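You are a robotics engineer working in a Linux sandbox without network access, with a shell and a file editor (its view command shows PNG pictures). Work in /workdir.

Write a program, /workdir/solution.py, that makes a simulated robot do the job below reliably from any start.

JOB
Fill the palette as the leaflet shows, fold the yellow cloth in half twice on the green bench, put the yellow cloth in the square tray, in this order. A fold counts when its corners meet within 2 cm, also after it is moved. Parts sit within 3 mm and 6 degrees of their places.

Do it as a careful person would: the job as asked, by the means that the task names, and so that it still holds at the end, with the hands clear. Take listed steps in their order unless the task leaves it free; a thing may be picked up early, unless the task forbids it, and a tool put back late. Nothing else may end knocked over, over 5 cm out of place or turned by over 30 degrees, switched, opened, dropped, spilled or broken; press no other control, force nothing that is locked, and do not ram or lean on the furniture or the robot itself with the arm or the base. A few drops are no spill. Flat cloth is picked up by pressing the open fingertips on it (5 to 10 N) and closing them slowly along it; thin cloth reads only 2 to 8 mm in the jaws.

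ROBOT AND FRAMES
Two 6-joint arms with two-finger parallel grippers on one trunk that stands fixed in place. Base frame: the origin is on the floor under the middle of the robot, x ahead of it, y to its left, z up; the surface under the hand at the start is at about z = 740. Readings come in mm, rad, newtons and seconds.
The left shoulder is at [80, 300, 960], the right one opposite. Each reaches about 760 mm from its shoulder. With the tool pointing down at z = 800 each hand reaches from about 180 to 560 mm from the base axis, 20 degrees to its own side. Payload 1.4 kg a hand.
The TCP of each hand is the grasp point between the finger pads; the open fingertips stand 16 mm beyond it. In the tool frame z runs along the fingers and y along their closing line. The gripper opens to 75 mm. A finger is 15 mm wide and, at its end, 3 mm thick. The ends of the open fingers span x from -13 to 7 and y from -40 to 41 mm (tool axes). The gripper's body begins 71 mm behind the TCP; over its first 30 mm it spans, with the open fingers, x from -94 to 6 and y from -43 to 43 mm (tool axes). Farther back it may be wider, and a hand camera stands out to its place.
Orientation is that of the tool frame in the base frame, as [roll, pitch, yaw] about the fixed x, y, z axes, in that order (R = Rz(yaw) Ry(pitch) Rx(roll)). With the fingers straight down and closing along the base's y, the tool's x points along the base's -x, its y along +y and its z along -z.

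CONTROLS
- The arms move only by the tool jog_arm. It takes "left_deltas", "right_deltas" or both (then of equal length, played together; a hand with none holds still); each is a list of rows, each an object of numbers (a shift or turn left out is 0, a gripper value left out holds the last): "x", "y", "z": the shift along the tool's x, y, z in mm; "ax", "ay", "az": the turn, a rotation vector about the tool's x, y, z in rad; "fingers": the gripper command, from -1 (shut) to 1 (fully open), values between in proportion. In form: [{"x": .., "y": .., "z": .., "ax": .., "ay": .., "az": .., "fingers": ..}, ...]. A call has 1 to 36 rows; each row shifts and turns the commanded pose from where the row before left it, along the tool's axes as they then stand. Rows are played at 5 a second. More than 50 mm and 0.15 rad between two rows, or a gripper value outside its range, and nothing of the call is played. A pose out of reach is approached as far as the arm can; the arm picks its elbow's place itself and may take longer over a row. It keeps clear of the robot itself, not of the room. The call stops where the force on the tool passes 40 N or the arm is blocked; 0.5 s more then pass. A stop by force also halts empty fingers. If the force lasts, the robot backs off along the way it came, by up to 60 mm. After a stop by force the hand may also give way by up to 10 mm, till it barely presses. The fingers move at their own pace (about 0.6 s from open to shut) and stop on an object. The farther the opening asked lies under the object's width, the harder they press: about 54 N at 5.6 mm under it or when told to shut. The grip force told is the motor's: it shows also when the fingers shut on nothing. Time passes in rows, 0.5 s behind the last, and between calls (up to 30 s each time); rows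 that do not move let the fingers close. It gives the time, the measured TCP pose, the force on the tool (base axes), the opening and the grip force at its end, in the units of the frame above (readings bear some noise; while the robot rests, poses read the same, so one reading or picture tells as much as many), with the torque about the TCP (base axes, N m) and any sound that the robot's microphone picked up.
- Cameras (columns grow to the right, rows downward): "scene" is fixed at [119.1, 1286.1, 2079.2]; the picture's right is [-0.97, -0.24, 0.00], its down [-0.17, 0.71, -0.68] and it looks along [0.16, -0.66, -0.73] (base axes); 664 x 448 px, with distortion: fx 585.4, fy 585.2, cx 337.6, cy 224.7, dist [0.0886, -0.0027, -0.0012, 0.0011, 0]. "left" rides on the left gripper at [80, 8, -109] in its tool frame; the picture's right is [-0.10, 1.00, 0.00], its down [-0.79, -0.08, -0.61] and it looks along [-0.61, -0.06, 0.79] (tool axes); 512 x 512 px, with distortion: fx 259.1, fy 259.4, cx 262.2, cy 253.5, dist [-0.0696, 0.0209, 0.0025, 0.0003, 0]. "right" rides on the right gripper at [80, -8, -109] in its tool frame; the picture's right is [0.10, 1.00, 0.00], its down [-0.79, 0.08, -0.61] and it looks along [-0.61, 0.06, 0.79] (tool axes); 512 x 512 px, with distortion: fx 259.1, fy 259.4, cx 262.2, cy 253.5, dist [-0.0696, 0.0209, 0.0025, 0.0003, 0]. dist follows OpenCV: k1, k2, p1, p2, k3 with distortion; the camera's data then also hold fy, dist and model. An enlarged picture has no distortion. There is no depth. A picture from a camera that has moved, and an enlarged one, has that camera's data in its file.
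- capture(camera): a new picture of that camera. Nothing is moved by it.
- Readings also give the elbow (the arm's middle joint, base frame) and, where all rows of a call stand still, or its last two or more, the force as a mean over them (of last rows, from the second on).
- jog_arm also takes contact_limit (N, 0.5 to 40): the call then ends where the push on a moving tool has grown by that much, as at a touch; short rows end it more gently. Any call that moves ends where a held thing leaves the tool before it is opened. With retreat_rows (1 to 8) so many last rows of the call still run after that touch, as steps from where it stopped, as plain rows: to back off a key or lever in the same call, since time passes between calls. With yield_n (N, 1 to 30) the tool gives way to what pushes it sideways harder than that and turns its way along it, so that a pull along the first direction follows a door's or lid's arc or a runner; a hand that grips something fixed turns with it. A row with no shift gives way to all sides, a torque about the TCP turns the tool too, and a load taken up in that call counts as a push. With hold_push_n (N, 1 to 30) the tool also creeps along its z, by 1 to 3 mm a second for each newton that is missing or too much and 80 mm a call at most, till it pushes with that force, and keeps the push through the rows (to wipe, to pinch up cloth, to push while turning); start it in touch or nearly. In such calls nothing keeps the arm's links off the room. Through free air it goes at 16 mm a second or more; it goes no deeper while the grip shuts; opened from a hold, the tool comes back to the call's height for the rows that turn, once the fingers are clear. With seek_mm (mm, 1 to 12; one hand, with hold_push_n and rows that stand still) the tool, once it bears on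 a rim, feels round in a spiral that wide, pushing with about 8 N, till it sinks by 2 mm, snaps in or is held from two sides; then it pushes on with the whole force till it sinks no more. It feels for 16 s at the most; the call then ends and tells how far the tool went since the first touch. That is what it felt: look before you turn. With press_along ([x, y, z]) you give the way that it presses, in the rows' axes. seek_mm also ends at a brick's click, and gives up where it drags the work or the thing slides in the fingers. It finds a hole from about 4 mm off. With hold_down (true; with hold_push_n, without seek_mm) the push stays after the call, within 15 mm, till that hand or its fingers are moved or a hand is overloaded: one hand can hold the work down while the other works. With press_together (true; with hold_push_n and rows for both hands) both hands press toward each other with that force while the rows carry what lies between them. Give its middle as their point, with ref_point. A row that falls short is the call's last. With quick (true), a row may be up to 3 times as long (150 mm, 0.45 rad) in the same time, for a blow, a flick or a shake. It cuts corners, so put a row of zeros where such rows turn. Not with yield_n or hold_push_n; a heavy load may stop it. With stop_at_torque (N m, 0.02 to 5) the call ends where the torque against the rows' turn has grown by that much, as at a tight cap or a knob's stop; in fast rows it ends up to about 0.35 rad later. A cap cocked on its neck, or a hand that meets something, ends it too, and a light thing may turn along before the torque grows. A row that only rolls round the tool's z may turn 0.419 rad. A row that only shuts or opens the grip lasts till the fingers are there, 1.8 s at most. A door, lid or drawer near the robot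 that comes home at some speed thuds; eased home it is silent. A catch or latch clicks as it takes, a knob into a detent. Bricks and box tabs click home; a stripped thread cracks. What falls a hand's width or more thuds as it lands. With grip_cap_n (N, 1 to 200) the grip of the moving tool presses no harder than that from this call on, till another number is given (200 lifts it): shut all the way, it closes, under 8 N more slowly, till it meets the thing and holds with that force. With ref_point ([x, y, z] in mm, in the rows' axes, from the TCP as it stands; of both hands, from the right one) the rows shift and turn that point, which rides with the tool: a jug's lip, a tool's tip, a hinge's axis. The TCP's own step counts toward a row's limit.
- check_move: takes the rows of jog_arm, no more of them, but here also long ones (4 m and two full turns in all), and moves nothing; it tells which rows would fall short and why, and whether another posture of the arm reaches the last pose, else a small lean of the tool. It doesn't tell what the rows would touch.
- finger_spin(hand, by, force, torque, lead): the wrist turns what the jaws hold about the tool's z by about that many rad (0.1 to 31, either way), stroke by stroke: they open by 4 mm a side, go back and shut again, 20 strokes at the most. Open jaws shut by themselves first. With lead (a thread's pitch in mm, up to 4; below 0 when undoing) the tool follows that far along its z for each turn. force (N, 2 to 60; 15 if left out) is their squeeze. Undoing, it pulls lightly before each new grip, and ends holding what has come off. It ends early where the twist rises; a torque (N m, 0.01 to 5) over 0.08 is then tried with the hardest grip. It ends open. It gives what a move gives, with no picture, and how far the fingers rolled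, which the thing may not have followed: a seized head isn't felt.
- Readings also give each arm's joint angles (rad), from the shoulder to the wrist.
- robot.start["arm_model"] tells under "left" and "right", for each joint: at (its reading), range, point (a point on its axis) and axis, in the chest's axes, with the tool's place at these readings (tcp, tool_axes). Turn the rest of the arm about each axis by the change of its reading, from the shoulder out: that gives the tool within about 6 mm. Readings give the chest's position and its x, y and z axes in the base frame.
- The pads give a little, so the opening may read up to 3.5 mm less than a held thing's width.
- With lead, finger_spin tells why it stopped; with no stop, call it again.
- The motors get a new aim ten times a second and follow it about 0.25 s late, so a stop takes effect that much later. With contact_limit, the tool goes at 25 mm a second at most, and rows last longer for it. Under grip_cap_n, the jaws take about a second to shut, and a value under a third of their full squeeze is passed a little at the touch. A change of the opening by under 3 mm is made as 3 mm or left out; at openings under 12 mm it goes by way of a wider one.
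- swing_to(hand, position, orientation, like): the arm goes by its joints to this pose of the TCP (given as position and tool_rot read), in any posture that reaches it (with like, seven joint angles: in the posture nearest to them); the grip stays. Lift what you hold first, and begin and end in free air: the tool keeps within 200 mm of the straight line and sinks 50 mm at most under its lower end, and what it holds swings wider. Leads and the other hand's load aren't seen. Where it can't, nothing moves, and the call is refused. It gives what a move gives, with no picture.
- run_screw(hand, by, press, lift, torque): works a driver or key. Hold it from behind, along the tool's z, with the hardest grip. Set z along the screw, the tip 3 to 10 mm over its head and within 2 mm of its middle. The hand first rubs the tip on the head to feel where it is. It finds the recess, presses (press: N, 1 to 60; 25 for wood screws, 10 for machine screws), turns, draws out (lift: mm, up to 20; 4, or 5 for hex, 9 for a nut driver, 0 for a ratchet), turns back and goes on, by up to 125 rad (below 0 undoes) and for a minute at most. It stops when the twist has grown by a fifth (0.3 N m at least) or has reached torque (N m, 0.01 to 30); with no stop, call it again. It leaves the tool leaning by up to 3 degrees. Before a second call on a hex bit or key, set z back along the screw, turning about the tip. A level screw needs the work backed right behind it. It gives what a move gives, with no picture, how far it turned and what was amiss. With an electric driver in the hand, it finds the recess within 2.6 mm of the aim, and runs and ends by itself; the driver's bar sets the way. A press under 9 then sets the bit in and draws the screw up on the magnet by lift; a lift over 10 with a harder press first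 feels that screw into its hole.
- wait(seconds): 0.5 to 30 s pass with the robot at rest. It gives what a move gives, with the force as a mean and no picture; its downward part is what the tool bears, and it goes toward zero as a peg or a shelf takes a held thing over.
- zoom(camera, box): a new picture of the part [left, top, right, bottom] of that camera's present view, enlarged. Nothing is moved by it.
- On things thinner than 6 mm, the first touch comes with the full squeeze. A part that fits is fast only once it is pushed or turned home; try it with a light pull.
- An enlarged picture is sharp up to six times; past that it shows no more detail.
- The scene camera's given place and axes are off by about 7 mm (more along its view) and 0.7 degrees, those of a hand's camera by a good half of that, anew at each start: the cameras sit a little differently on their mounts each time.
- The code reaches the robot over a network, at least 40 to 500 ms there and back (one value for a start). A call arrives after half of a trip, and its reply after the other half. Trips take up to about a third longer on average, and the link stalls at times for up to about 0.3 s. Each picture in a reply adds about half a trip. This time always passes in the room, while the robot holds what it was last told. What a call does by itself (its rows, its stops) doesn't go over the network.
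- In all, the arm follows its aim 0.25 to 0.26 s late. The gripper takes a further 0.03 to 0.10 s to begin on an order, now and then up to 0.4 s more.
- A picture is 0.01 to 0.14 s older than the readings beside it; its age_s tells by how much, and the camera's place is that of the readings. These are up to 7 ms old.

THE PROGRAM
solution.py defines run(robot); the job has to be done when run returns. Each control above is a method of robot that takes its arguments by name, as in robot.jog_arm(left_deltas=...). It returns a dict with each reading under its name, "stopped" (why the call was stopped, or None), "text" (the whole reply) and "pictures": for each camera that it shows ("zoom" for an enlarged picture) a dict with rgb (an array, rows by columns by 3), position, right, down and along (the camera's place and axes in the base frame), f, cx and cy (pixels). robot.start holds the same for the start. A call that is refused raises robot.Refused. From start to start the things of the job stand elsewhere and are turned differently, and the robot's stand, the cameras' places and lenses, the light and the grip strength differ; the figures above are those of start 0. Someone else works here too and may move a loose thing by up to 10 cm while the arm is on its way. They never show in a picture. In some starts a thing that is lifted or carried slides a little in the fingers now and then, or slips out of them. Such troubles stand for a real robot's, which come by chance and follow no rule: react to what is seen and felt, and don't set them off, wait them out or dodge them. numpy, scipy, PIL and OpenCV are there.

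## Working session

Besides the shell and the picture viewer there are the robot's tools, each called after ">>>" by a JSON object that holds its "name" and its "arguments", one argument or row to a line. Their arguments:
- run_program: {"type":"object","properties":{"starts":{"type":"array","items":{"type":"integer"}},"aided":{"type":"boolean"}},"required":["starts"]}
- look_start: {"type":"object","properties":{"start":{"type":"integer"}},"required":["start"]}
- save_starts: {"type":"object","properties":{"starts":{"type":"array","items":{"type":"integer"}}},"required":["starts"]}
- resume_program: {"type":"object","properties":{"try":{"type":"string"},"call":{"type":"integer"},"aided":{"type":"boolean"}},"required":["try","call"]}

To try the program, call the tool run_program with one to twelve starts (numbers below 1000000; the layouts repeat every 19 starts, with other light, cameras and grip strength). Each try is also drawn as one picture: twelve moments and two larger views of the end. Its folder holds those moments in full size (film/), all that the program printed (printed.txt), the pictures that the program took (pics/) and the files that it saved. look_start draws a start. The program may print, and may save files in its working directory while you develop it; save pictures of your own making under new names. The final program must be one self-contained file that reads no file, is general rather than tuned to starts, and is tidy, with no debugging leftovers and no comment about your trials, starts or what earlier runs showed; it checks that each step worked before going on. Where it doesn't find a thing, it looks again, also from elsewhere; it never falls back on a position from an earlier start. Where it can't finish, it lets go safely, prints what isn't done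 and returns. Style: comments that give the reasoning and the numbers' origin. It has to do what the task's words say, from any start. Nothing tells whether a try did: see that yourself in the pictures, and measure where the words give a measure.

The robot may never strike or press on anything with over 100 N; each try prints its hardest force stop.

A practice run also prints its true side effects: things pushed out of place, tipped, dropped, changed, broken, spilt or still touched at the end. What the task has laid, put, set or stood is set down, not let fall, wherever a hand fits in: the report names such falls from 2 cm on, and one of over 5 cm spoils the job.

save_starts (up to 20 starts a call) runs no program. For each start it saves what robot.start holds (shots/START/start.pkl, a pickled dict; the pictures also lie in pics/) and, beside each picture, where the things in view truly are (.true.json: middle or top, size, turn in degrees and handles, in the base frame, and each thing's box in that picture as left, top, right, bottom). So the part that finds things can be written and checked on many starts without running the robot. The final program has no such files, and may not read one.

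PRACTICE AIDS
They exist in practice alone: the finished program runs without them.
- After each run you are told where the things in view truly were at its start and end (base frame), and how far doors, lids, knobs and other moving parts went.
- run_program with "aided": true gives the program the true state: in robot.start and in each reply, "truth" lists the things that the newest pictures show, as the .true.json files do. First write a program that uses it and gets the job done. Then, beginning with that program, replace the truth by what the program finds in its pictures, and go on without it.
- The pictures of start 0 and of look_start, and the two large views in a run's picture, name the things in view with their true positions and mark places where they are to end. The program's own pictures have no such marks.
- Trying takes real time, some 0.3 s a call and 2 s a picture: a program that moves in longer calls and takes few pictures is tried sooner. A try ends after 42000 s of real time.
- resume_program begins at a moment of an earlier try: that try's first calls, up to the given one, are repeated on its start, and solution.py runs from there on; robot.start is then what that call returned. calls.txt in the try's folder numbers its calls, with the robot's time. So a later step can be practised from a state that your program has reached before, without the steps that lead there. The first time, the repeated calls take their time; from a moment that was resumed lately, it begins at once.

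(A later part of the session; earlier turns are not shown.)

```bash
cd /workdir && cat src/70_fold.py
```

```text
# ------------------------------------------------------------------ spreading and folding the cloth

PRESS = 7.0   # N, within the 5 to 10 that flat cloth needs
BEYOND = 6.0  # the outer finger stands on the bench this far beyond the cloth, and ploughs its rim into the jaws
ASIDE = 25.0  # an edge is held this far from its corner
FLAP = {"left": 29.0, "right": 23.0}  # so much cloth lies ahead of the jaws once it has unrolled from them
STAGGER = 4.0  # the top layer is laid this far to the left, for in the second fold it has the shorter way
LAYER = 1.0   # the cloth's thickness under a finger
ONE_LAYER = 2.85  # a loop of one layer reads 1.6 to 2.8 mm in the jaws
PARTINGS = np.array([level(angle) for angle in np.pi / 2 + 0.15 * np.arange(-8, 9)])
# More lean toward the other hand, and lean away from the robot.
EASINGS = sorted(((lean, out) for lean in np.arange(-5, 8) / 10 for out in np.arange(10) / 10), key=lambda easing: abs(easing[0]) + easing[1])


def extents(arm, T):
    """How far a hand, its wrist and its shoulder reach toward the other arm's side, for each of the PARTINGS."""
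    wrist = apply(arm.read_of(T), -WRIST_TO_TCP)
    along = arm.side * np.vstack([apply(T, hand_points(42)), wrist, arm.base]) @ PARTINGS.T
    along[-2:] -= 75  # with a gap of 35 mm, the wrists stay 10 mm farther apart than the robot demands
    return -along.min(0)


class Hold:
    """Where the fingertips are to stand at an end of the cloth, and along which heading the jaws close there."""

    def __init__(self, end, turn):
        """At a flat corner they plough the edge that leaves its diagonal at `turn`; anything else they take from both sides."""
        self.end = end
        self.lean = self.floor = None  # the hand's lean, and the fingertips' height as read on the bench
        if end.flat:
            self.opening, self.aside, self.across, self.along = 36.0, ASIDE, heading(end.inward) - turn, level(heading(end.inward) + turn)
        else:
            self.opening, self.aside, self.across, self.along = 44.0, 13.0, heading(end.inward) + np.pi / 2, end.inward
        self.tips = end.point + self.along * self.aside + level(self.across) * (self.opening / 2 - BEYOND) * end.flat

    def moved_by(self, view):
        """How far from its place a picture from close by shows the end; None if it isn't there."""
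        end = self.end
        last = outermost(view, end.point + UP * end.height, -end.inward, 32)
        if last is not None and not end.flat:
            places = yellow_near(view, last, 36) - last
            aside = places[places @ end.inward < 17] @ level(self.across)
            last = last + level(self.across) * (aside.min() + aside.max()) / 2
            self.opening = np.clip(np.ptp(aside) + 14, 34, 56)
        return None if last is None else at_height(last - end.point, 0)


class TopHold(Hold):
    """A hold on the top layer alone, well behind a near corner of the doubled cloth."""

    def __init__(self, corner, along, onward):
        self.end, self.along, self.across = End(corner, onward, 0), along, heading(onward)
        self.opening, self.tips = 36.0, corner + along * 30 + onward * 50

    def moved_by(self, view):
        return np.zeros(3)


class Folder:
    """Spreads the cloth between palette and tray, folds it twice and lays it in the tray."""

    def __init__(self, rig, palette):
        self.rig, self.palette = rig, palette
        self.bench = self.tray = self.tray_home = self.cloth = None
        self.place = None  # the middle of the spread cloth
        self.hem = None    # the x of the folded cloth's near edge
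        self.line = None   # the y midway between the hands that hold it
        self.holds = {}
        self.used = []     # places where the jaws have just let go of the cloth
        self.far_next = False

    # ---- making room

    def make_room(self):
        """Chooses where the cloth is to lie, and slides the tray to the right of that place."""
        for _ in range(3):
            bench = self.bench = survey(self.rig, self.palette)
            self.tray = find_tray(bench.views)
            self.tray_home = self.tray if self.tray_home is None else self.tray_home
            points = bench.grid.points(BENCH)
            self.hem = max(bench.near + 35, 285)  # nearer than that, a hand's camera meets the robot
            x, y = points[..., 0], points[..., 1]
            off_tray = np.abs(apply(inverse(self.tray), points)[..., :2]).max(2) > TRAY_HALF + 25
            board = ndimage.binary_opening(bench.wood & off_tray & (bench.to_cloth > 12), iterations=4)
            left_end = y[(bench.palette | board) & (x > 240) & (x < self.hem + SIDE) & (y > 0)].min(initial=400)
            # The tray's middle stays 50 mm from the bench's end, which pictures show up to 15 mm too far out.
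            last, apart = bench.right_end + 65, TRAY_HALF + 75 + SIDE / 2
            middle = min(left_end - SIDE / 2 - 10, 65)
            # Where the leaflet stands close, the open cloth has to lie nearer than the folded one.
            far = bench.far[abs(y[:, 0] - middle) < SIDE / 2].min()
            self.place = np.array([np.clip(far - SIDE - 10, max(bench.near + 35, 245), self.hem) + SIDE / 2, middle, BENCH])
            goal = pose([self.hem + 86, max(last, min(middle - apart, self.tray[1, 3])), TRAY_FLOOR])
            note('room', self.place, 'tray', self.tray[:3, 3], round(heading(self.tray[:3, 0]), 2), 'goal', goal[:3, 3], 'true', TRUTH['square tray']['centre'], 'end', round(bench.right_end))  #dev
            if norm(goal[:3, 3] - self.tray[:3, 3]) < 20 and abs(heading(self.tray[:3, 0])) < 0.12:
                return
            slide_tray(self.rig, bench, self.tray, goal)
        raise Disturbed("the tray doesn't make way")

    # ---- taking hold

    def ways_to(self, arm, hold):
        """The poses, each with its cost, in which the fingers come down on a hold beside the palette and the tray."""
        ways = []
        for turn in (0, 0.2, -0.2) if hold.end.flat else (0, 0.3, -0.3, 0.6, -0.6, 0.9, -0.9):
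            for cost, T in stances(self.bench, arm, hold.tips, hold.across + turn):
                fingers = apply(T, finger_points(hold.opening))
                on_palette = within(*apply(inverse(self.palette), fingers).T[:2], np.add(PALETTE_HALF, 3))
                on_wall = abs(np.abs(apply(inverse(self.tray), fingers)[:, :2]).max(1) - TRAY_HALF + 3) < 8
                if not (on_palette | on_wall).any():
                    ways.append((cost + 0.9 * abs(turn), T))
        return ways

    def grips_for(self, holds):
        """The cheapest stances ({arm: pose}) for holds ({arm: Hold}) that leave a gap between the hands, or None."""
        arms, costs, poses = self.rig.arms, [], []
        tips = [holds[arm].tips if arm in holds else tips_of(arm.pose) for arm in arms]
        for arm in arms:
            # Each hand has to face the other one, or the edge between them twists.
            line = unit(tips[1] - tips[0]) * arm.side
            ways = [(cost, T) for cost, T in self.ways_to(arm, holds[arm]) if level(yaw_of(T)) @ line > -0.2] if arm in holds else [(0, arm.pose)]
            costs.append([cost for cost, _ in ways])
            poses.append([T for _, T in ways])
        if not all(poses):
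            return None
        reach = [np.array([extents(arm, T) for T in each]) for arm, each in zip(arms, poses)]
        cost = np.add.outer(*costs)
        cost[(reach[0][:, None] + reach[1][None]).min(2) > -35] = np.inf
        best = np.unravel_index(cost.argmin(), cost.shape)
        return {arm: each[index] for arm, each, index in zip(arms, poses, best) if arm in holds} if cost[best] < np.inf else None

    def pairs(self):
        """Pairs of ends, the likeliest neighbouring corners first: (holds, 1 if the cloth lies on the robot's side of them, else -1)."""
        cloth, pairs = self.cloth, []
        ends = cloth.ends()
        for left, right in ((a, b) for a in ends for b in ends if a.point[1] > b.point[1] + 60):
            line = right.point - left.point
            beyond = np.mean((cloth.points - left.point) @ np.cross(UP, line) > 0)
            # Neighbours are at most a side apart, and have most of the cloth on one side of their line.
            cost = 3.5 * max(0, min(beyond, 1 - beyond) - 0.2) + 4 * (norm(line) > SIDE + 25) - norm(line) / 180
            cost += 1.2 * max(0, abs(heading(line) + np.pi / 2) - 0.4)
            # A pleat or twist that was held only falls out when the cloth hangs from its other ends.
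            cost += sum(0.9 * any(norm(end.point - point) < 70 for point in self.used) - end.merit for end in (left, right))
            way = 1 if beyond < 0.5 else -1
            # Laid down away from the robot, the cloth turns its untouched corners to the hands.
            pairs.append((cost - 0.25 * way, {self.rig.left: Hold(left, way * np.pi / 4), self.rig.right: Hold(right, -way * np.pi / 4)}, way))
        return [pair[1:] for pair in sorted(pairs, key=lambda pair: pair[0])]

    def catch(self, arm, T, hold):
        """Pinches an end of the cloth, after a close look at it, till the jaws hold it."""
        rig = self.rig
        for _ in range(3):
            rig.move(arm, above(arm, BENCH + 40, T), opening=hold.opening)
            moved = hold.moved_by(rig.look(arm, hold.end.point, 140))
            note('  sight', arm.name, hold.end.flat, hold.end.point, moved, 'true', min(own() - hold.end.point, key=norm), 'log', len(LOG) - 1)  #dev
            if moved is None:
                self.used.append(hold.end.point)
                raise Disturbed("the cloth isn't where it was")
            hold.tips, hold.end.point = hold.tips + moved, hold.end.point + moved
            T = (self.grips_for({arm: hold}) or {arm: eased(arm, shifted(T, moved))})[arm]
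            if norm(rot_vector(T[:3, :3].T @ arm.pose[:3, :3])) > 0.2:
                rig.move(arm, above(arm, BENCH + 40, T))
            pinch(rig, arm, T, hold.opening, PRESS)
            slid, w0 = tips_of(arm.pose) - tips_of(T), arm.width  #dev
            hold.floor, hold.aside = tips_of(arm.pose)[2], (tips_of(arm.pose) - hold.end.point) @ hold.along
            rig.play({arm: [above(arm, BENCH + 22, arm.pose)]}, step=10)
            note('  pinch', arm.name, 'slid', slid, 'w', w0, arm.width, 'lean', round(np.arccos(-T[2, 2]), 2), 'yaw', round(yaw_of(T) / DEG), 'held', min(apply(inverse(arm.pose), own()), key=norm))  #dev
            if arm.width > 1.2:
                hold.lean = np.arcsin(T[:3, 2] @ level(yaw_of(T)))
                self.holds[arm] = hold
                return
            rig.fingers([arm], 30, 2)
            rig.move(arm, above(arm, BENCH + 40, arm.pose), step=15)
            hold.tips, hold.opening = hold.tips + (level(hold.across) if hold.end.flat else hold.end.inward) * 3, hold.opening + 6
        raise Disturbed("the jaws don't catch the cloth")

    def take(self, holds):
        """Brings the hands in from their own sides and takes the holds, the doubtful one first; tells whether they get at them."""
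        grips = self.grips_for(holds)
        if grips is None:
            return False
        note('TAKE', [(a.name, bool(h.end.flat), round(float(h.end.merit), 1), int(norm(own() - h.end.point).argmin()), round(norm(own() - h.end.point).min())) for a, h in holds.items()])  #dev
        wide = {arm: arm.within_reach(shifted(T, [0, arm.side * 50, 110])) for arm, T in grips.items()}
        self.rig.move_both({arm: [above(arm), wide[arm], above(arm, BENCH + 70, T)] for arm, T in grips.items()}, opening=40)
        for arm in sorted(grips, key=lambda arm: holds[arm].end.flat):
            self.catch(arm, grips[arm], holds[arm])
        return True

    def let_go(self, arms, opening=30):
        self.rig.fingers(arms, opening, 2)
        self.rig.move_both({arm: [above(arm, tips_of(arm.pose)[2] + 45, arm.pose)] for arm in arms}, step=20)

    def put_down(self):
        """After a mishap: lowers what the hands still hold onto the middle of the bench, and lets go of it."""
        rig = self.rig
        holding = [arm for arm in rig.arms if arm.opening == 0 and arm.width > 0.3 and tips_of(arm.pose)[2] > BENCH + 60]
        if holding:
            half = np.clip(self.span() / 2, 120, 135) if len(holding) == 2 else 0
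            if len(holding) == 1:
                rig.fingers([rig.other(holding[0])], 30, 2)
                step_aside(rig, rig.other(holding[0]), 150)
            rig.play({arm: [arm.within_reach(leaning(arm, self.place + [x, arm.side * half, up], -arm.side * (np.pi / 2 if half else 0), 0.03))
                            for x, up in ((-100, 240), (60, 25))] for arm in holding}, step=30)
        rig.fingers(rig.arms, 30, 2)
        for arm in sorted(rig.arms, key=lambda arm: -tips_of(arm.pose)[2]):
            step_aside(rig, arm, 50)

    def span(self):
        return norm(tips_of(self.rig.left.pose) - tips_of(self.rig.right.pose))

    def offset(self):
        """How far the middle of the held edge lies to the left of the point midway between the hands."""
        return sum(arm.side * hold.aside for arm, hold in self.holds.items()) / 2

    def holding(self, arm, tips, along=0.0):
        """A hand's pose with the cloth between it and the other one; the held edge is square to the heading `along`."""
        for more, out in EASINGS:
            T = on_tips(tips, rot_y(-out) @ hand_down(along - arm.side * np.pi / 2, max(self.holds[arm].lean, 0.1) + more))
            if self.bench.allows(arm, T, BENCH + 38, 0.05, 0) and extents(arm, T)[len(PARTINGS) // 2] + arm.side * self.line < -17:
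                return T
        raise Disturbed("the cloth's place is out of reach")

    def carry(self, half, *stations, step=25, **options):
        """Both hands go through stations (x, height over the bench), `half` to each side of the line."""
        self.rig.move_both({arm: [self.holding(arm, np.array([x, self.line + arm.side * half, BENCH + up])) for x, up in stations]
                            for arm in self.rig.arms}, step=step, loaded=True, **options)
        if min(arm.width for arm in self.rig.arms) < 0.3:
            raise Disturbed("the cloth slipped out of a hand")

    def hang(self, x):
        """Lifts the cloth clear of the bench and draws its held edge out; gives half the distance between the hands."""
        rig, holds = self.rig, self.holds.values()
        self.line = self.place[1] - self.offset()
        # Between two flat corners the edge's length is known, and it needn't be pulled taut.
        most = SIDE / 2 + (3 - np.mean([hold.aside for hold in holds])) * all(hold.end.flat for hold in holds)
        half = np.clip(self.span() / 2 - 8, 80, most)
        middle = np.mean([tips_of(arm.pose) for arm in rig.arms], axis=0)
        rig.move_both({arm: [above(arm, BENCH + 70, arm.pose)] for arm in rig.arms}, step=25)
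        self.carry(half, (np.clip(middle[0], 330, 430), 190), (x, SIDE + 5), step=35)
        # The joints give about 1.5 mm a newton, so hands that stay 5 mm behind pull with some 3 N.
< truncated lines 242-366 >
...           return None
        line = corners[arms[0]] - corners[arms[1]]
        if abs(norm(line) - SIDE) > 18 or abs(line[0]) > 55:
            note('  bad hem', line)  #dev
            return None
        # Cloth doesn't slide on cloth, so the fold has to roll to its place while the upper half is still in the air.
        self.over_hem(corners, half, (60, 98), (40, 74))
        report('  near')  #dev
        return self.sight_hem(corners, 36) or corners

    def let_unroll(self, poses, way):
        """Lets go of borders with the fingers pointing ahead, so that their loops open before their rims touch down."""
        rig = self.rig
        poses = {arm: pitched(T, -way, 0.6) for arm, T in poses.items()}
        rig.move_both({arm: [T] for arm, T in poses.items()}, step=12)
        rig.settle(poses, 2, 2)
        report('  over'); note('   tips', [tips_of(arm.pose) for arm in rig.arms], 'floor', [round(self.holds[a].floor) for a in rig.arms])  #dev
        # The hind finger stands while the jaws open.
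        poses = {arm: shifted(T, T[:3, 1] * np.sign(T[:3, 1] @ way) * 18) for arm, T in poses.items()}
        rig.move_both({arm: [T] for arm, T in poses.items()}, step=18, opening=40)
        rig.move_both({arm: [shifted(T, -T[:3, 2] * 30), above(arm, BENCH + 65, shifted(T, -T[:3, 2] * 30))] for arm, T in poses.items()}, step=15)

    def fold_once(self, half):
        """Lays the lower half of the hanging cloth on the bench and the upper half onto it; tells whether it could."""
        rig = self.rig
        TAG[0] = 'fold1'  #dev
        for _ in range(2):
            corners = self.lay_hem(half)
            if corners:
                break
            self.carry(half, (self.hem + 140, 200), (self.hem + 20, SIDE + 20), step=35)
            rig.wait(1.0)
        else:
            return False
        self.let_unroll(self.over_hem(corners, half, (20, 44), (9, 25), (0, 8), step=14), np.cross(UP, unit(corners[rig.left] - corners[rig.right])))
        report('DROPPED')  #dev
        self.corners = corners
        return True

    def unfold(self):
        """Takes the doubled cloth up by its top layer, and lays it out with the other edge toward the robot."""
        frame = self.cloth.frame()
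        way = unit(frame[3] - frame[0])
        if not self.take({arm: TopHold(corner, -way * arm.side, np.cross(way, UP)) for arm, corner in zip(self.rig.arms, (frame[3], frame[0]))}):
            raise Disturbed("the hands can't get at the cloth")
        self.lay_out(self.hang(self.place[0] - 100), 1)

    # ---- the second fold, and the tray

    def sideways(self, arm, tips, way, pitch=0.0, lean=0.0):
        """A hand's pose with the jaws closing along `way`, and pitched toward it; more, or leant outward, where the reach needs it."""
        for more, out in EASINGS:
            T = pitched(on_tips(tips, hand_down(heading(way) - np.pi / 2, lean + out)), way, pitch + arm.side * more)
            if more >= 0 and self.bench.allows(arm, T, BENCH + 33, 0.05, 24):
                return T
        raise Disturbed("a point is out of reach")

    def ploughing(self, arm, rim, way, opening, lean=0.0, yaw=0.0):
        """The level stance from which a hand ploughs a rim; it is turned, and at last leant, where the reach needs it."""
        for more, turn in sorted(((more, turn) for more in np.arange(14) / 20 for turn in np.arange(-5, 5) / 10), key=lambda each: each[0] + 0.4 * abs(each[1])):
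            closing = level(heading(way) + yaw + turn)
            T = on_tips(rim + closing * (opening / 2 - BEYOND - 4 * abs(yaw + turn)), hand_down(heading(closing) - np.pi / 2, lean + more))
            stroke = [pitched(shifted(T, closing * go + UP * up), -closing, tilt) for go, up, tilt in ((0, -8, 0.05), (0, 14, 0.05), (opening / 3, 0, 0.17))]
            if all(self.bench.allows(arm, each, BENCH + 10, 0.03, opening) for each in stroke):
                return T
        raise Disturbed("the cloth's rim is out of reach")

    def plough(self, arm, corner, along, way, opening, layers, least, **stance):
        """Takes all layers at the cloth's right edge, `along` it from a corner, till the jaws read `least`; `way` points into the cloth.

        Gives the corner's place, on the flat cloth, from the line that the jaws hold.
        """
        rig = self.rig
        for _ in range(3):
            rig.move(arm, above(arm, BENCH + 45, self.ploughing(arm, corner + along, way, opening, **stance)), opening=opening)
            view = rig.look(arm, corner + along, 200)
            corner = outermost(view, corner, -unit(way + unit(along)), 65)
            rim = None if corner is None else outermost(view, corner + along, -way, 40, 8)
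            if rim is None:
                raise Disturbed("the cloth isn't where it was")
            corner = at_height(corner, BENCH)
            corner = corner + way * ((rim - corner) @ way)
            note('  rim', arm.name, 'corner', corner, 'log', len(LOG) - 1); before = own()  #dev
            T = self.ploughing(arm, corner + along, way, opening, **stance)
            # The cloth stays with the inner finger from where that comes down.
            down = pinch(rig, arm, T, opening, PRESS + 2, level(yaw_of(T) + np.pi / 2), LAYER * layers)
            held = at_height(corner - tips_of(down) - down[:3, 1] * opening / 2, 0)
            note('  PLOUGH', arm.name, opening, 'w', arm.width, 'down', tips_of(down) - tips_of(T), 'slid', tips_of(arm.pose) - tips_of(down), 'lean', round(np.arccos(-T[2, 2]), 2), round(yaw_of(T), 2), (own() - before)[IDX].astype(int).tolist(), 'corner', held[:2], 'held', DEV_HELD(arm))  #dev
            rig.play({arm: [above(arm, tips_of(arm.pose)[2] + 14, arm.pose)]}, step=10)
            if arm.width > least:
                return held
            self.let_go([arm])
            opening += 4
        raise Disturbed("the jaws don't catch the cloth")

    def sight_corner(self, arm, guess, way, onward, reach):
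        """Where a corner of the cloth would lie if it were flat, from its two edges; these run back from it against `way` and along `onward`."""
        view = self.rig.look(arm, guess + (onward - way) * 20, 230)
        tip = outermost(view, guess, unit(way - onward), reach)
        if tip is None:
            return None
        edges = [outermost(view, tip + along * 40, out, 35, 6) for along, out in ((-way, -onward), (onward, way))]
        note('   sight', arm.name, 'tip', tip, 'edges', edges, 'true', min(own(), key=lambda p: norm(p - tip) + p[2]), 'log', len(LOG) - 1)  #dev
        hem, side = (tip if edge is None else edge for edge in edges)
        return at_height(hem + way * ((side - hem) @ way), BENCH)

    def fold_again(self):
        """Turns the right half of the doubled cloth over onto the left half, like a page; gives the place of the corners.

        The left hand takes the two corners: it can end with its fingers pointing back along the
        page, which then slides out of them without a bend. The right hand takes the first fold's end.
        """
        rig, frame = self.rig, self.cloth.frame()
        left, right = rig.arms
        way, lower = unit(frame[2] + frame[3] - frame[0] - frame[1]), frame[3]
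        far = np.cross(way, UP)
        rig.move_both({left: [above(left), self.sideways(left, frame[0] + way * 60 + far * 30 + UP * 110, way)],
                       right: [above(right), self.sideways(right, frame[1] - way * 130 + UP * 110, way, 0, -0.3)]}, opening=40)
        corner = self.plough(left, frame[0], far * DEV_ALONG, way, DEV_BITE, 2, 1.5)
        starts = {left: at_height(tips_of(left.pose), BENCH)}
        rig.move(left, self.sideways(left, starts[left] + way * 8 + UP * 28, way, 0.15), step=12)
        report('  lifted'); note('   held', DEV_HELD(left)); rig.look(left, starts[left] + corner * 0.6, 130)  #dev
        # Pitched to the left, this hand makes room for the other one. It draws the fold's end along a little.
        rig.move(left, self.sideways(left, starts[left] + way * 30 + UP * 34, way, 0.68, 0.1), step=12)
        self.plough(right, frame[1] + (way - far) * 20, -far * 20, way, 38, 2, 1.2, lean=-0.2)
        starts[right] = at_height(tips_of(right.pose), BENCH) + far * 15
        # From the corners to each hand, once the page lies flat.
        holds = {left: way * (corner @ way + DEV_FLAP2) - far * (corner @ far - 4), right: far * DEV_SPAN - way * DEV_SHORT_R}
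        # How each hand is pitched and leant, at the start and at the end.
        turns = {left: np.array([(0.68, 0.1), (DEV_PITCH, 0.0)]), right: np.array([(-0.55, -0.2), (-0.6, 0.1)])}

        def over(short, up):
            """The hands' poses `short` of where the cloth in their jaws would end on the lower corners."""
            share = 1 - short / (SIDE - 64)
            return {arm: self.sideways(arm, start + share * (lower + holds[arm] - start) + UP * max(up, 26 * (arm is right)), way,
                                       *turns[arm][0] + share * (turns[arm][1] - turns[arm][0])) for arm, start in starts.items()}

        def go(*stations, step=22):
            rig.move_both({arm: [over(*station)[arm] for station in stations] for arm in rig.arms}, step=step)
            if min(left.width, right.width) < 1:
                raise Disturbed("the cloth slipped out of a hand")

        go((210, 60), step=15)
        report('  up'); note('   held', DEV_HELD(left))  #dev
        # The fold rolls only one way, so the page stays slack till the lower corners have been seen.
        go((170, 88), (130, 96), (95, 88))
        seen = self.sight_corner(left, lower, way, far, 50)
        report('  close'); note('   lower', lower, 'seen', seen, 'holds', holds[left][:2], 'held', DEV_HELD(left))  #dev
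        lower = lower if seen is None else seen
        go(*[(short, short + DEV_RISE) for short in (70, 50, 30)], (14, 14 + DEV_RISE / 2 + 6), (0, DEV_H2), step=14)
        rig.settle(over(0, DEV_H2), 2, 2)
        report('  over'); note('   tips', [tips_of(arm.pose) for arm in rig.arms], 'pitch %.2f %.2f' % (left.pose[:3, 2] @ way, right.pose[:3, 2] @ way)); rig.look(left, lower, 180)  #dev
        # The hind finger stands while the jaws open, and the fold's end unrolls ahead of it.
        T = right.within_reach(shifted(right.pose, right.pose[:3, 1] * 18))
        rig.move(right, T, step=9, opening=40)
        rig.move(right, right.within_reach(shifted(T, UP * 45 - way * 15)), right.within_reach(shifted(T, UP * 90 - way * 110)), step=20)
        report('  right off')  #dev
        T = shifted(left.pose, -left.pose[:3, 1] * 7)
        rig.move(left, T, step=7, opening=17)
        rig.move(left, shifted(T, way * 34 + UP * 12), shifted(T, way * 50 + UP * 50), step=10)
        report('  free'); rig.look(left, lower, 180)  #dev
        rig.move_both({left: [above(left, BENCH + 100)], right: [above(right), parked(right)]})
        return lower

    def smooth(self, arm, corner, outward):
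        """Brushes a corner that stands up down from inside, and presses the kink behind it flat."""
        rig = self.rig
        T = stance(self.bench, arm, corner - outward * 24, heading(outward))
        if T is None:
            return
        back = shifted(T, -outward * 35)
        rig.move(arm, above(arm, BENCH + 60), arm.within_reach(shifted(back, UP * 60)), opening=0)
        rig.move(arm, shifted(back, UP * 24), shifted(T, UP * 14), step=14)
        rig.send({arm: [row([0] * 3, [0] * 3, 0)] * 7}, hold_push_n=DEV_PAT, press_along=(-UP @ T[:3, :3]).tolist())
        arm.aim = arm.read
        report('  patting'); note('   tips', tips_of(arm.pose))  #dev
        rig.move(arm, above(arm, BENCH + 60, arm.pose), step=20)

    def put_in_tray(self):
        """Brings the tray up to the folded cloth, and draws the cloth over the wall by its last fold, where no corner is.

        Both ends of the fold are held: a loose end rolls along the bench, and takes the top layer with it.
        """
        rig, frame = self.rig, self.cloth.frame()
        left, right = rig.arms
        way = unit(frame[2] + frame[3] - frame[0] - frame[1])
        goal = pose(at_height((frame[0] + frame[1]) / 2 - way * (TRAY_HALF + 25), TRAY_FLOOR), rot_z(heading(way) - np.pi / 2))
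        goal[0, 3] = max(goal[0, 3], self.bench.near + TRAY_HALF - 15)
        rig.move(left, above(left), parked(left))
        slide_tray(rig, self.bench, self.tray, goal)
        self.tray = goal
        far = np.cross(way, UP)
        starts = {}
        if DEV_RIGHT_FIRST:
            rig.move_both({left: [self.sideways(left, frame[1] + way * 150 + UP * 110, way, 0.2)],
                           right: [self.sideways(right, frame[0] + far * 30 + UP * 110, way)]}, opening=40)
            self.plough(right, frame[0], far * 26, way, DEV_BITE4, 4, 4.4, yaw=-0.2)
            starts[right] = at_height(tips_of(right.pose), BENCH)
            report('  first on')  #dev
            rig.move(right, self.sideways(right, starts[right] - way * 14 + UP * 28, rot_z(-0.2) @ way, -0.95, 0.03), step=12)
            report('  pitched')  #dev
            self.plough(left, frame[1], -far * 28, way, DEV_BITE4, 4, 4.4, lean=-0.17, yaw=-0.3)
            starts[left] = at_height(tips_of(left.pose), BENCH)
        else:
            rig.move_both({left: [self.sideways(left, frame[1] - far * 30 + UP * 110, way)],
                           right: [self.sideways(right, frame[0] - way * 160 + UP * 110, way, 0, 0.15)]}, opening=40)
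            self.plough(left, frame[1], -far * 24, way, DEV_BITE4, 4, 4.4)
            starts[left] = at_height(tips_of(left.pose), BENCH)
            report('  first on')  #dev
            # Pitched to the left, this hand makes room for the other one.
            rig.move(left, self.sideways(left, starts[left] + way * 8 + UP * 22, way, 0.7, -0.15), step=12)
            report('  pitched')  #dev
            self.plough(right, frame[0], far * 26, way, DEV_BITE4, 4, 4.4, lean=0.1, yaw=-0.15)
            starts[right] = at_height(tips_of(right.pose), BENCH)
        inside = at_height(goal[:3, 3] - way * 56 - (starts[left] + starts[right]) / 2, 0)

        def go(*stations):
            rig.move_both({right: [self.sideways(right, starts[right] + share * inside + UP * up, way, -0.7 + 0.2 * share, 0.05) for share, up in stations],
                           left: [self.sideways(left, starts[left] + share * inside + UP * up, way, 0.35 + 0.2 * share, -0.1 + 0.2 * share) for share, up in stations]}, step=18)

        for tag, stations in zip(('  lifted', '  wall', '  inside', '  laid'), DEV_WAY):
            go(*stations)
            report(tag); scene_at(rig, tips_of(right.pose) + [-40, 50, -30], 330)  #dev
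        note('   tips', [tips_of(arm.pose) for arm in rig.arms], 'pitch %.2f %.2f' % (left.pose[:3, 2] @ way, right.pose[:3, 2] @ way), 'tray', self.tray[:3, 3], TRUTH['square tray']['centre'], 'w', left.width, right.width)  #dev
        self.let_go(rig.arms, 26)
        draw_back(rig)
```

```bash
cd /workdir && ./mk.sh exp/common.py exp/e33.py && sed -n 240,368p src/70_fold.py
```

```text
names ok
        self.carry(half, (np.clip(middle[0], 330, 430), 190), (x, SIDE + 5), step=35)
        # The joints give about 1.5 mm a newton, so hands that stay 5 mm behind pull with some 3 N.
        while half - self.span() / 2 < 5.5 and half < most:
            half = min(half + 13, most)
            self.carry(half, (x, SIDE + 5))
        report('  hang'); note('  half', round(self.span() / 2), round(most), [round(h.aside) for h in holds])  #dev
        return min(half, self.span() / 2 + 1)

    # ---- spreading

    def swing(self, half, hem, way, *stations):
        """Swings the hanging cloth down away from the robot (way 1) or toward it, so that it trails out flat behind x = hem."""
        self.carry(half, (hem - way * 30, 310), step=35)
        self.rig.wait(0.5)
        # A hem that touches down steeply or slowly may roll under.
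        self.carry(half, *[(hem + way * along, up) for along, up in ((60, 275), *stations)], step=45, quick=True)

    def lay_out(self, half, way):
        """Lays all of the hanging cloth down, and lets go; a far hem is kept within easy reach."""
        hem = self.place[0] - SIDE / 2 if way > 0 else min(self.place[0] + SIDE / 2, 565)
        self.swing(half, hem, way, (190, 150), (250, 65))
        self.carry(half, (hem + way * 280, 30), step=30)
        report('  laid')  #dev
        self.used = [tips_of(arm.pose) for arm in self.rig.arms]
        self.let_go(self.rig.arms)

    def peel(self, arm, length):
        """Draws the held near corner up and outward, till the edge that showed as `length` has unrolled; takes its other corner."""
        rig, other, start = self.rig, self.rig.other(arm), at_height(tips_of(arm.pose), BENCH)
        out = np.clip(2 * (SIDE - length) - 55, 50, 170)  # a fold rolls half as far as its upper layer goes

        def draw(*stations):
            rig.move(arm, *[arm.within_reach(on_tips(start + [x, arm.side * y, up], hand_down(-arm.side * 1.27, lean)))
                            for x, y, up, lean in stations], step=25)

        draw((10, 0, 70, 0.15))
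        for out in (out, min(out + 50, 195)):
            # The last step lets the end of the edge sink back onto the bench.
            draw((35, out, 185, 0.3), (35, out + 40, 115, 0.35))
            guess = at_height(tips_of(arm.pose), BENCH) - [45, arm.side * 200, 0]
            rig.move(other, leaning(other, guess + [50, other.side * 60, 130], 0.0), opening=JAW)
            tips = [tip for tip in tips_in(rig.look(other, guess, 280)) if norm(tip.point - guess) < 110 and tip.inward @ level(arm.side * np.pi / 4) > 0.5]
            report('  peeled'); note('   guess', guess, [(tip.point, round(tip.doubt, 1)) for tip in tips], 'log', len(LOG) - 1); scene_at(rig, guess + [120, 0, 0], 550)  #dev
            tip = min(tips, key=lambda tip: tip.doubt, default=None)
            # An edge that hangs out in full ends 205 to 235 mm from the hand.
            if tip and (tip.doubt < 1.2 or norm(tip.point - tips_of(arm.pose)) > 205):
                break
        if tip:
            # The holding hand leans away, to make room for the other one.
            rig.move(arm, arm.within_reach(on_tips(tips_of(arm.pose), hand_down(-arm.side * 1.27, 0.6))), step=25)
        if tip is None or not self.take({other: Hold(End(at_height(tip.point, BENCH), tip.inward, 1, tip.doubt < 1.2), arm.side * np.pi / 4)}):
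            raise Disturbed("no second corner comes out of the cloth")

    def take_edge(self):
        """If the cloth lies about open, takes its near edge or else its far one by the corners; gives the way to lay it, or None."""
        rig, frame = self.rig, self.cloth.frame()
        if self.cloth.area < 0.58 * SIDE ** 2:
            return None

        def corners_at(*points):
            corners = {arm: self.cloth.corner_near(point, 55) for arm, point in zip(rig.arms, points)}
            corners = {arm: corner for arm, corner in corners.items() if corner and corner.doubt < 3}
            return corners, corners[rig.right].point - corners[rig.left].point if len(corners) == 2 else unit(points[1] - points[0]) * 250

        def hold(arm, corner, inward, way):
            return Hold(End(corner.point, inward, 1, True, corner.height), way * arm.side * np.pi / 4)

        def take_both(corners, line, way):
            return self.take({arm: hold(arm, corner, level(heading(line) - way * (np.pi / 2 - arm.side * np.pi / 4)), way) for arm, corner in corners.items()})

        (near, line), (far, far_line) = corners_at(frame[3], frame[0]), corners_at(frame[2], frame[1])
        if abs(norm(line) - SIDE) < 20 and take_both(near, line, -1):
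            return -1
        # Hung from its far corners, the cloth drops what is turned under at its near ones. The two means take turns.
        self.far_next = not self.far_next
        if self.far_next and norm(far_line) > 255 and take_both(far, far_line, 1):
            return 1
        # One side is rolled under or pleated. The end of that fold looks like a corner, but stands higher and grips thicker.
        for arm in sorted(near, key=lambda arm: near[arm].height + 2 * near[arm].doubt):
            rig.move(rig.other(arm), above(rig.other(arm)), parked(rig.other(arm)))
            if self.take({arm: hold(arm, near[arm], near[arm].inward, -1)}):
                if arm.width < ONE_LAYER:
                    self.peel(arm, norm(line))
                    return -1
                self.let_go([arm])
        return None

    def spread(self):
        """Hangs the cloth up by two ends. If they are clean corners it is folded, else laid out; tells whether it was folded."""
        way = self.take_edge() or next((way for holds, way in self.pairs()[:8] if self.take(holds)), None)
        if way is None:
            raise Disturbed("the hands can't get at the cloth")
        clean = way < 0 and all(hold.end.flat and arm.width < ONE_LAYER for arm, hold in self.holds.items())
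        half = self.hang(self.hem if clean else self.place[0] - 100 * way)
        # An edge that falls short of its length has a pleat in one of the grips.
        if clean and half + np.mean([hold.aside for hold in self.holds.values()]) > SIDE / 2 - 10 and self.fold_once(half):
            return True
        self.lay_out(half, way)
        return False

    # ---- the first fold

    def sight_hem(self, guesses, reach):
        """The hem's corners ({arm: point}); None if one isn't there."""
        inward = unit(np.subtract(*guesses.values()))
        corners = {arm: self.sight_corner(arm, guess, inward * arm.side, np.cross(inward, UP), reach) for arm, guess in guesses.items()}
        return None if any(corner is None for corner in corners.values()) else corners

    def over_hem(self, corners, half, *stations, step=20):
        """Both hands take their corners through stations (how far these are short of the hem's corners, height over the bench)."""
        left, right = self.rig.arms
        along = heading(corners[left] - corners[right]) - np.pi / 2
        middle = (corners[left] + corners[right]) / 2
        paths = {arm: [self.holding(arm, at_height(middle, hold.floor) + rot_z(along) @ [short + FLAP[arm.name], arm.side * half - self.offset() + STAGGER, up], along)
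                       for short, up in stations] for arm, hold in self.holds.items()}
        self.rig.move_both(paths, step=step)
        return {arm: path[-1] for arm, path in paths.items()}

    def lay_hem(self, half):
        """Lays the lower half of the hanging cloth away from the robot, and comes back over it; gives the hem's corners or None."""
        arms, hem = self.rig.arms, self.hem
        self.swing(half, hem, 1, (160, 155))
        self.carry(half, (hem + 215, 100), (hem + 185, 112), (hem + 148, 110), step=24)
        report('  back')  #dev
        corners = self.sight_hem({arm: np.array([hem + 5, self.place[1] + arm.side * SIDE / 2, BENCH]) for arm in arms}, 60)
        if corners is None:
            return None
        line = corners[arms[0]] - corners[arms[1]]
        if abs(norm(line) - SIDE) > 18 or abs(line[0]) > 55:
```

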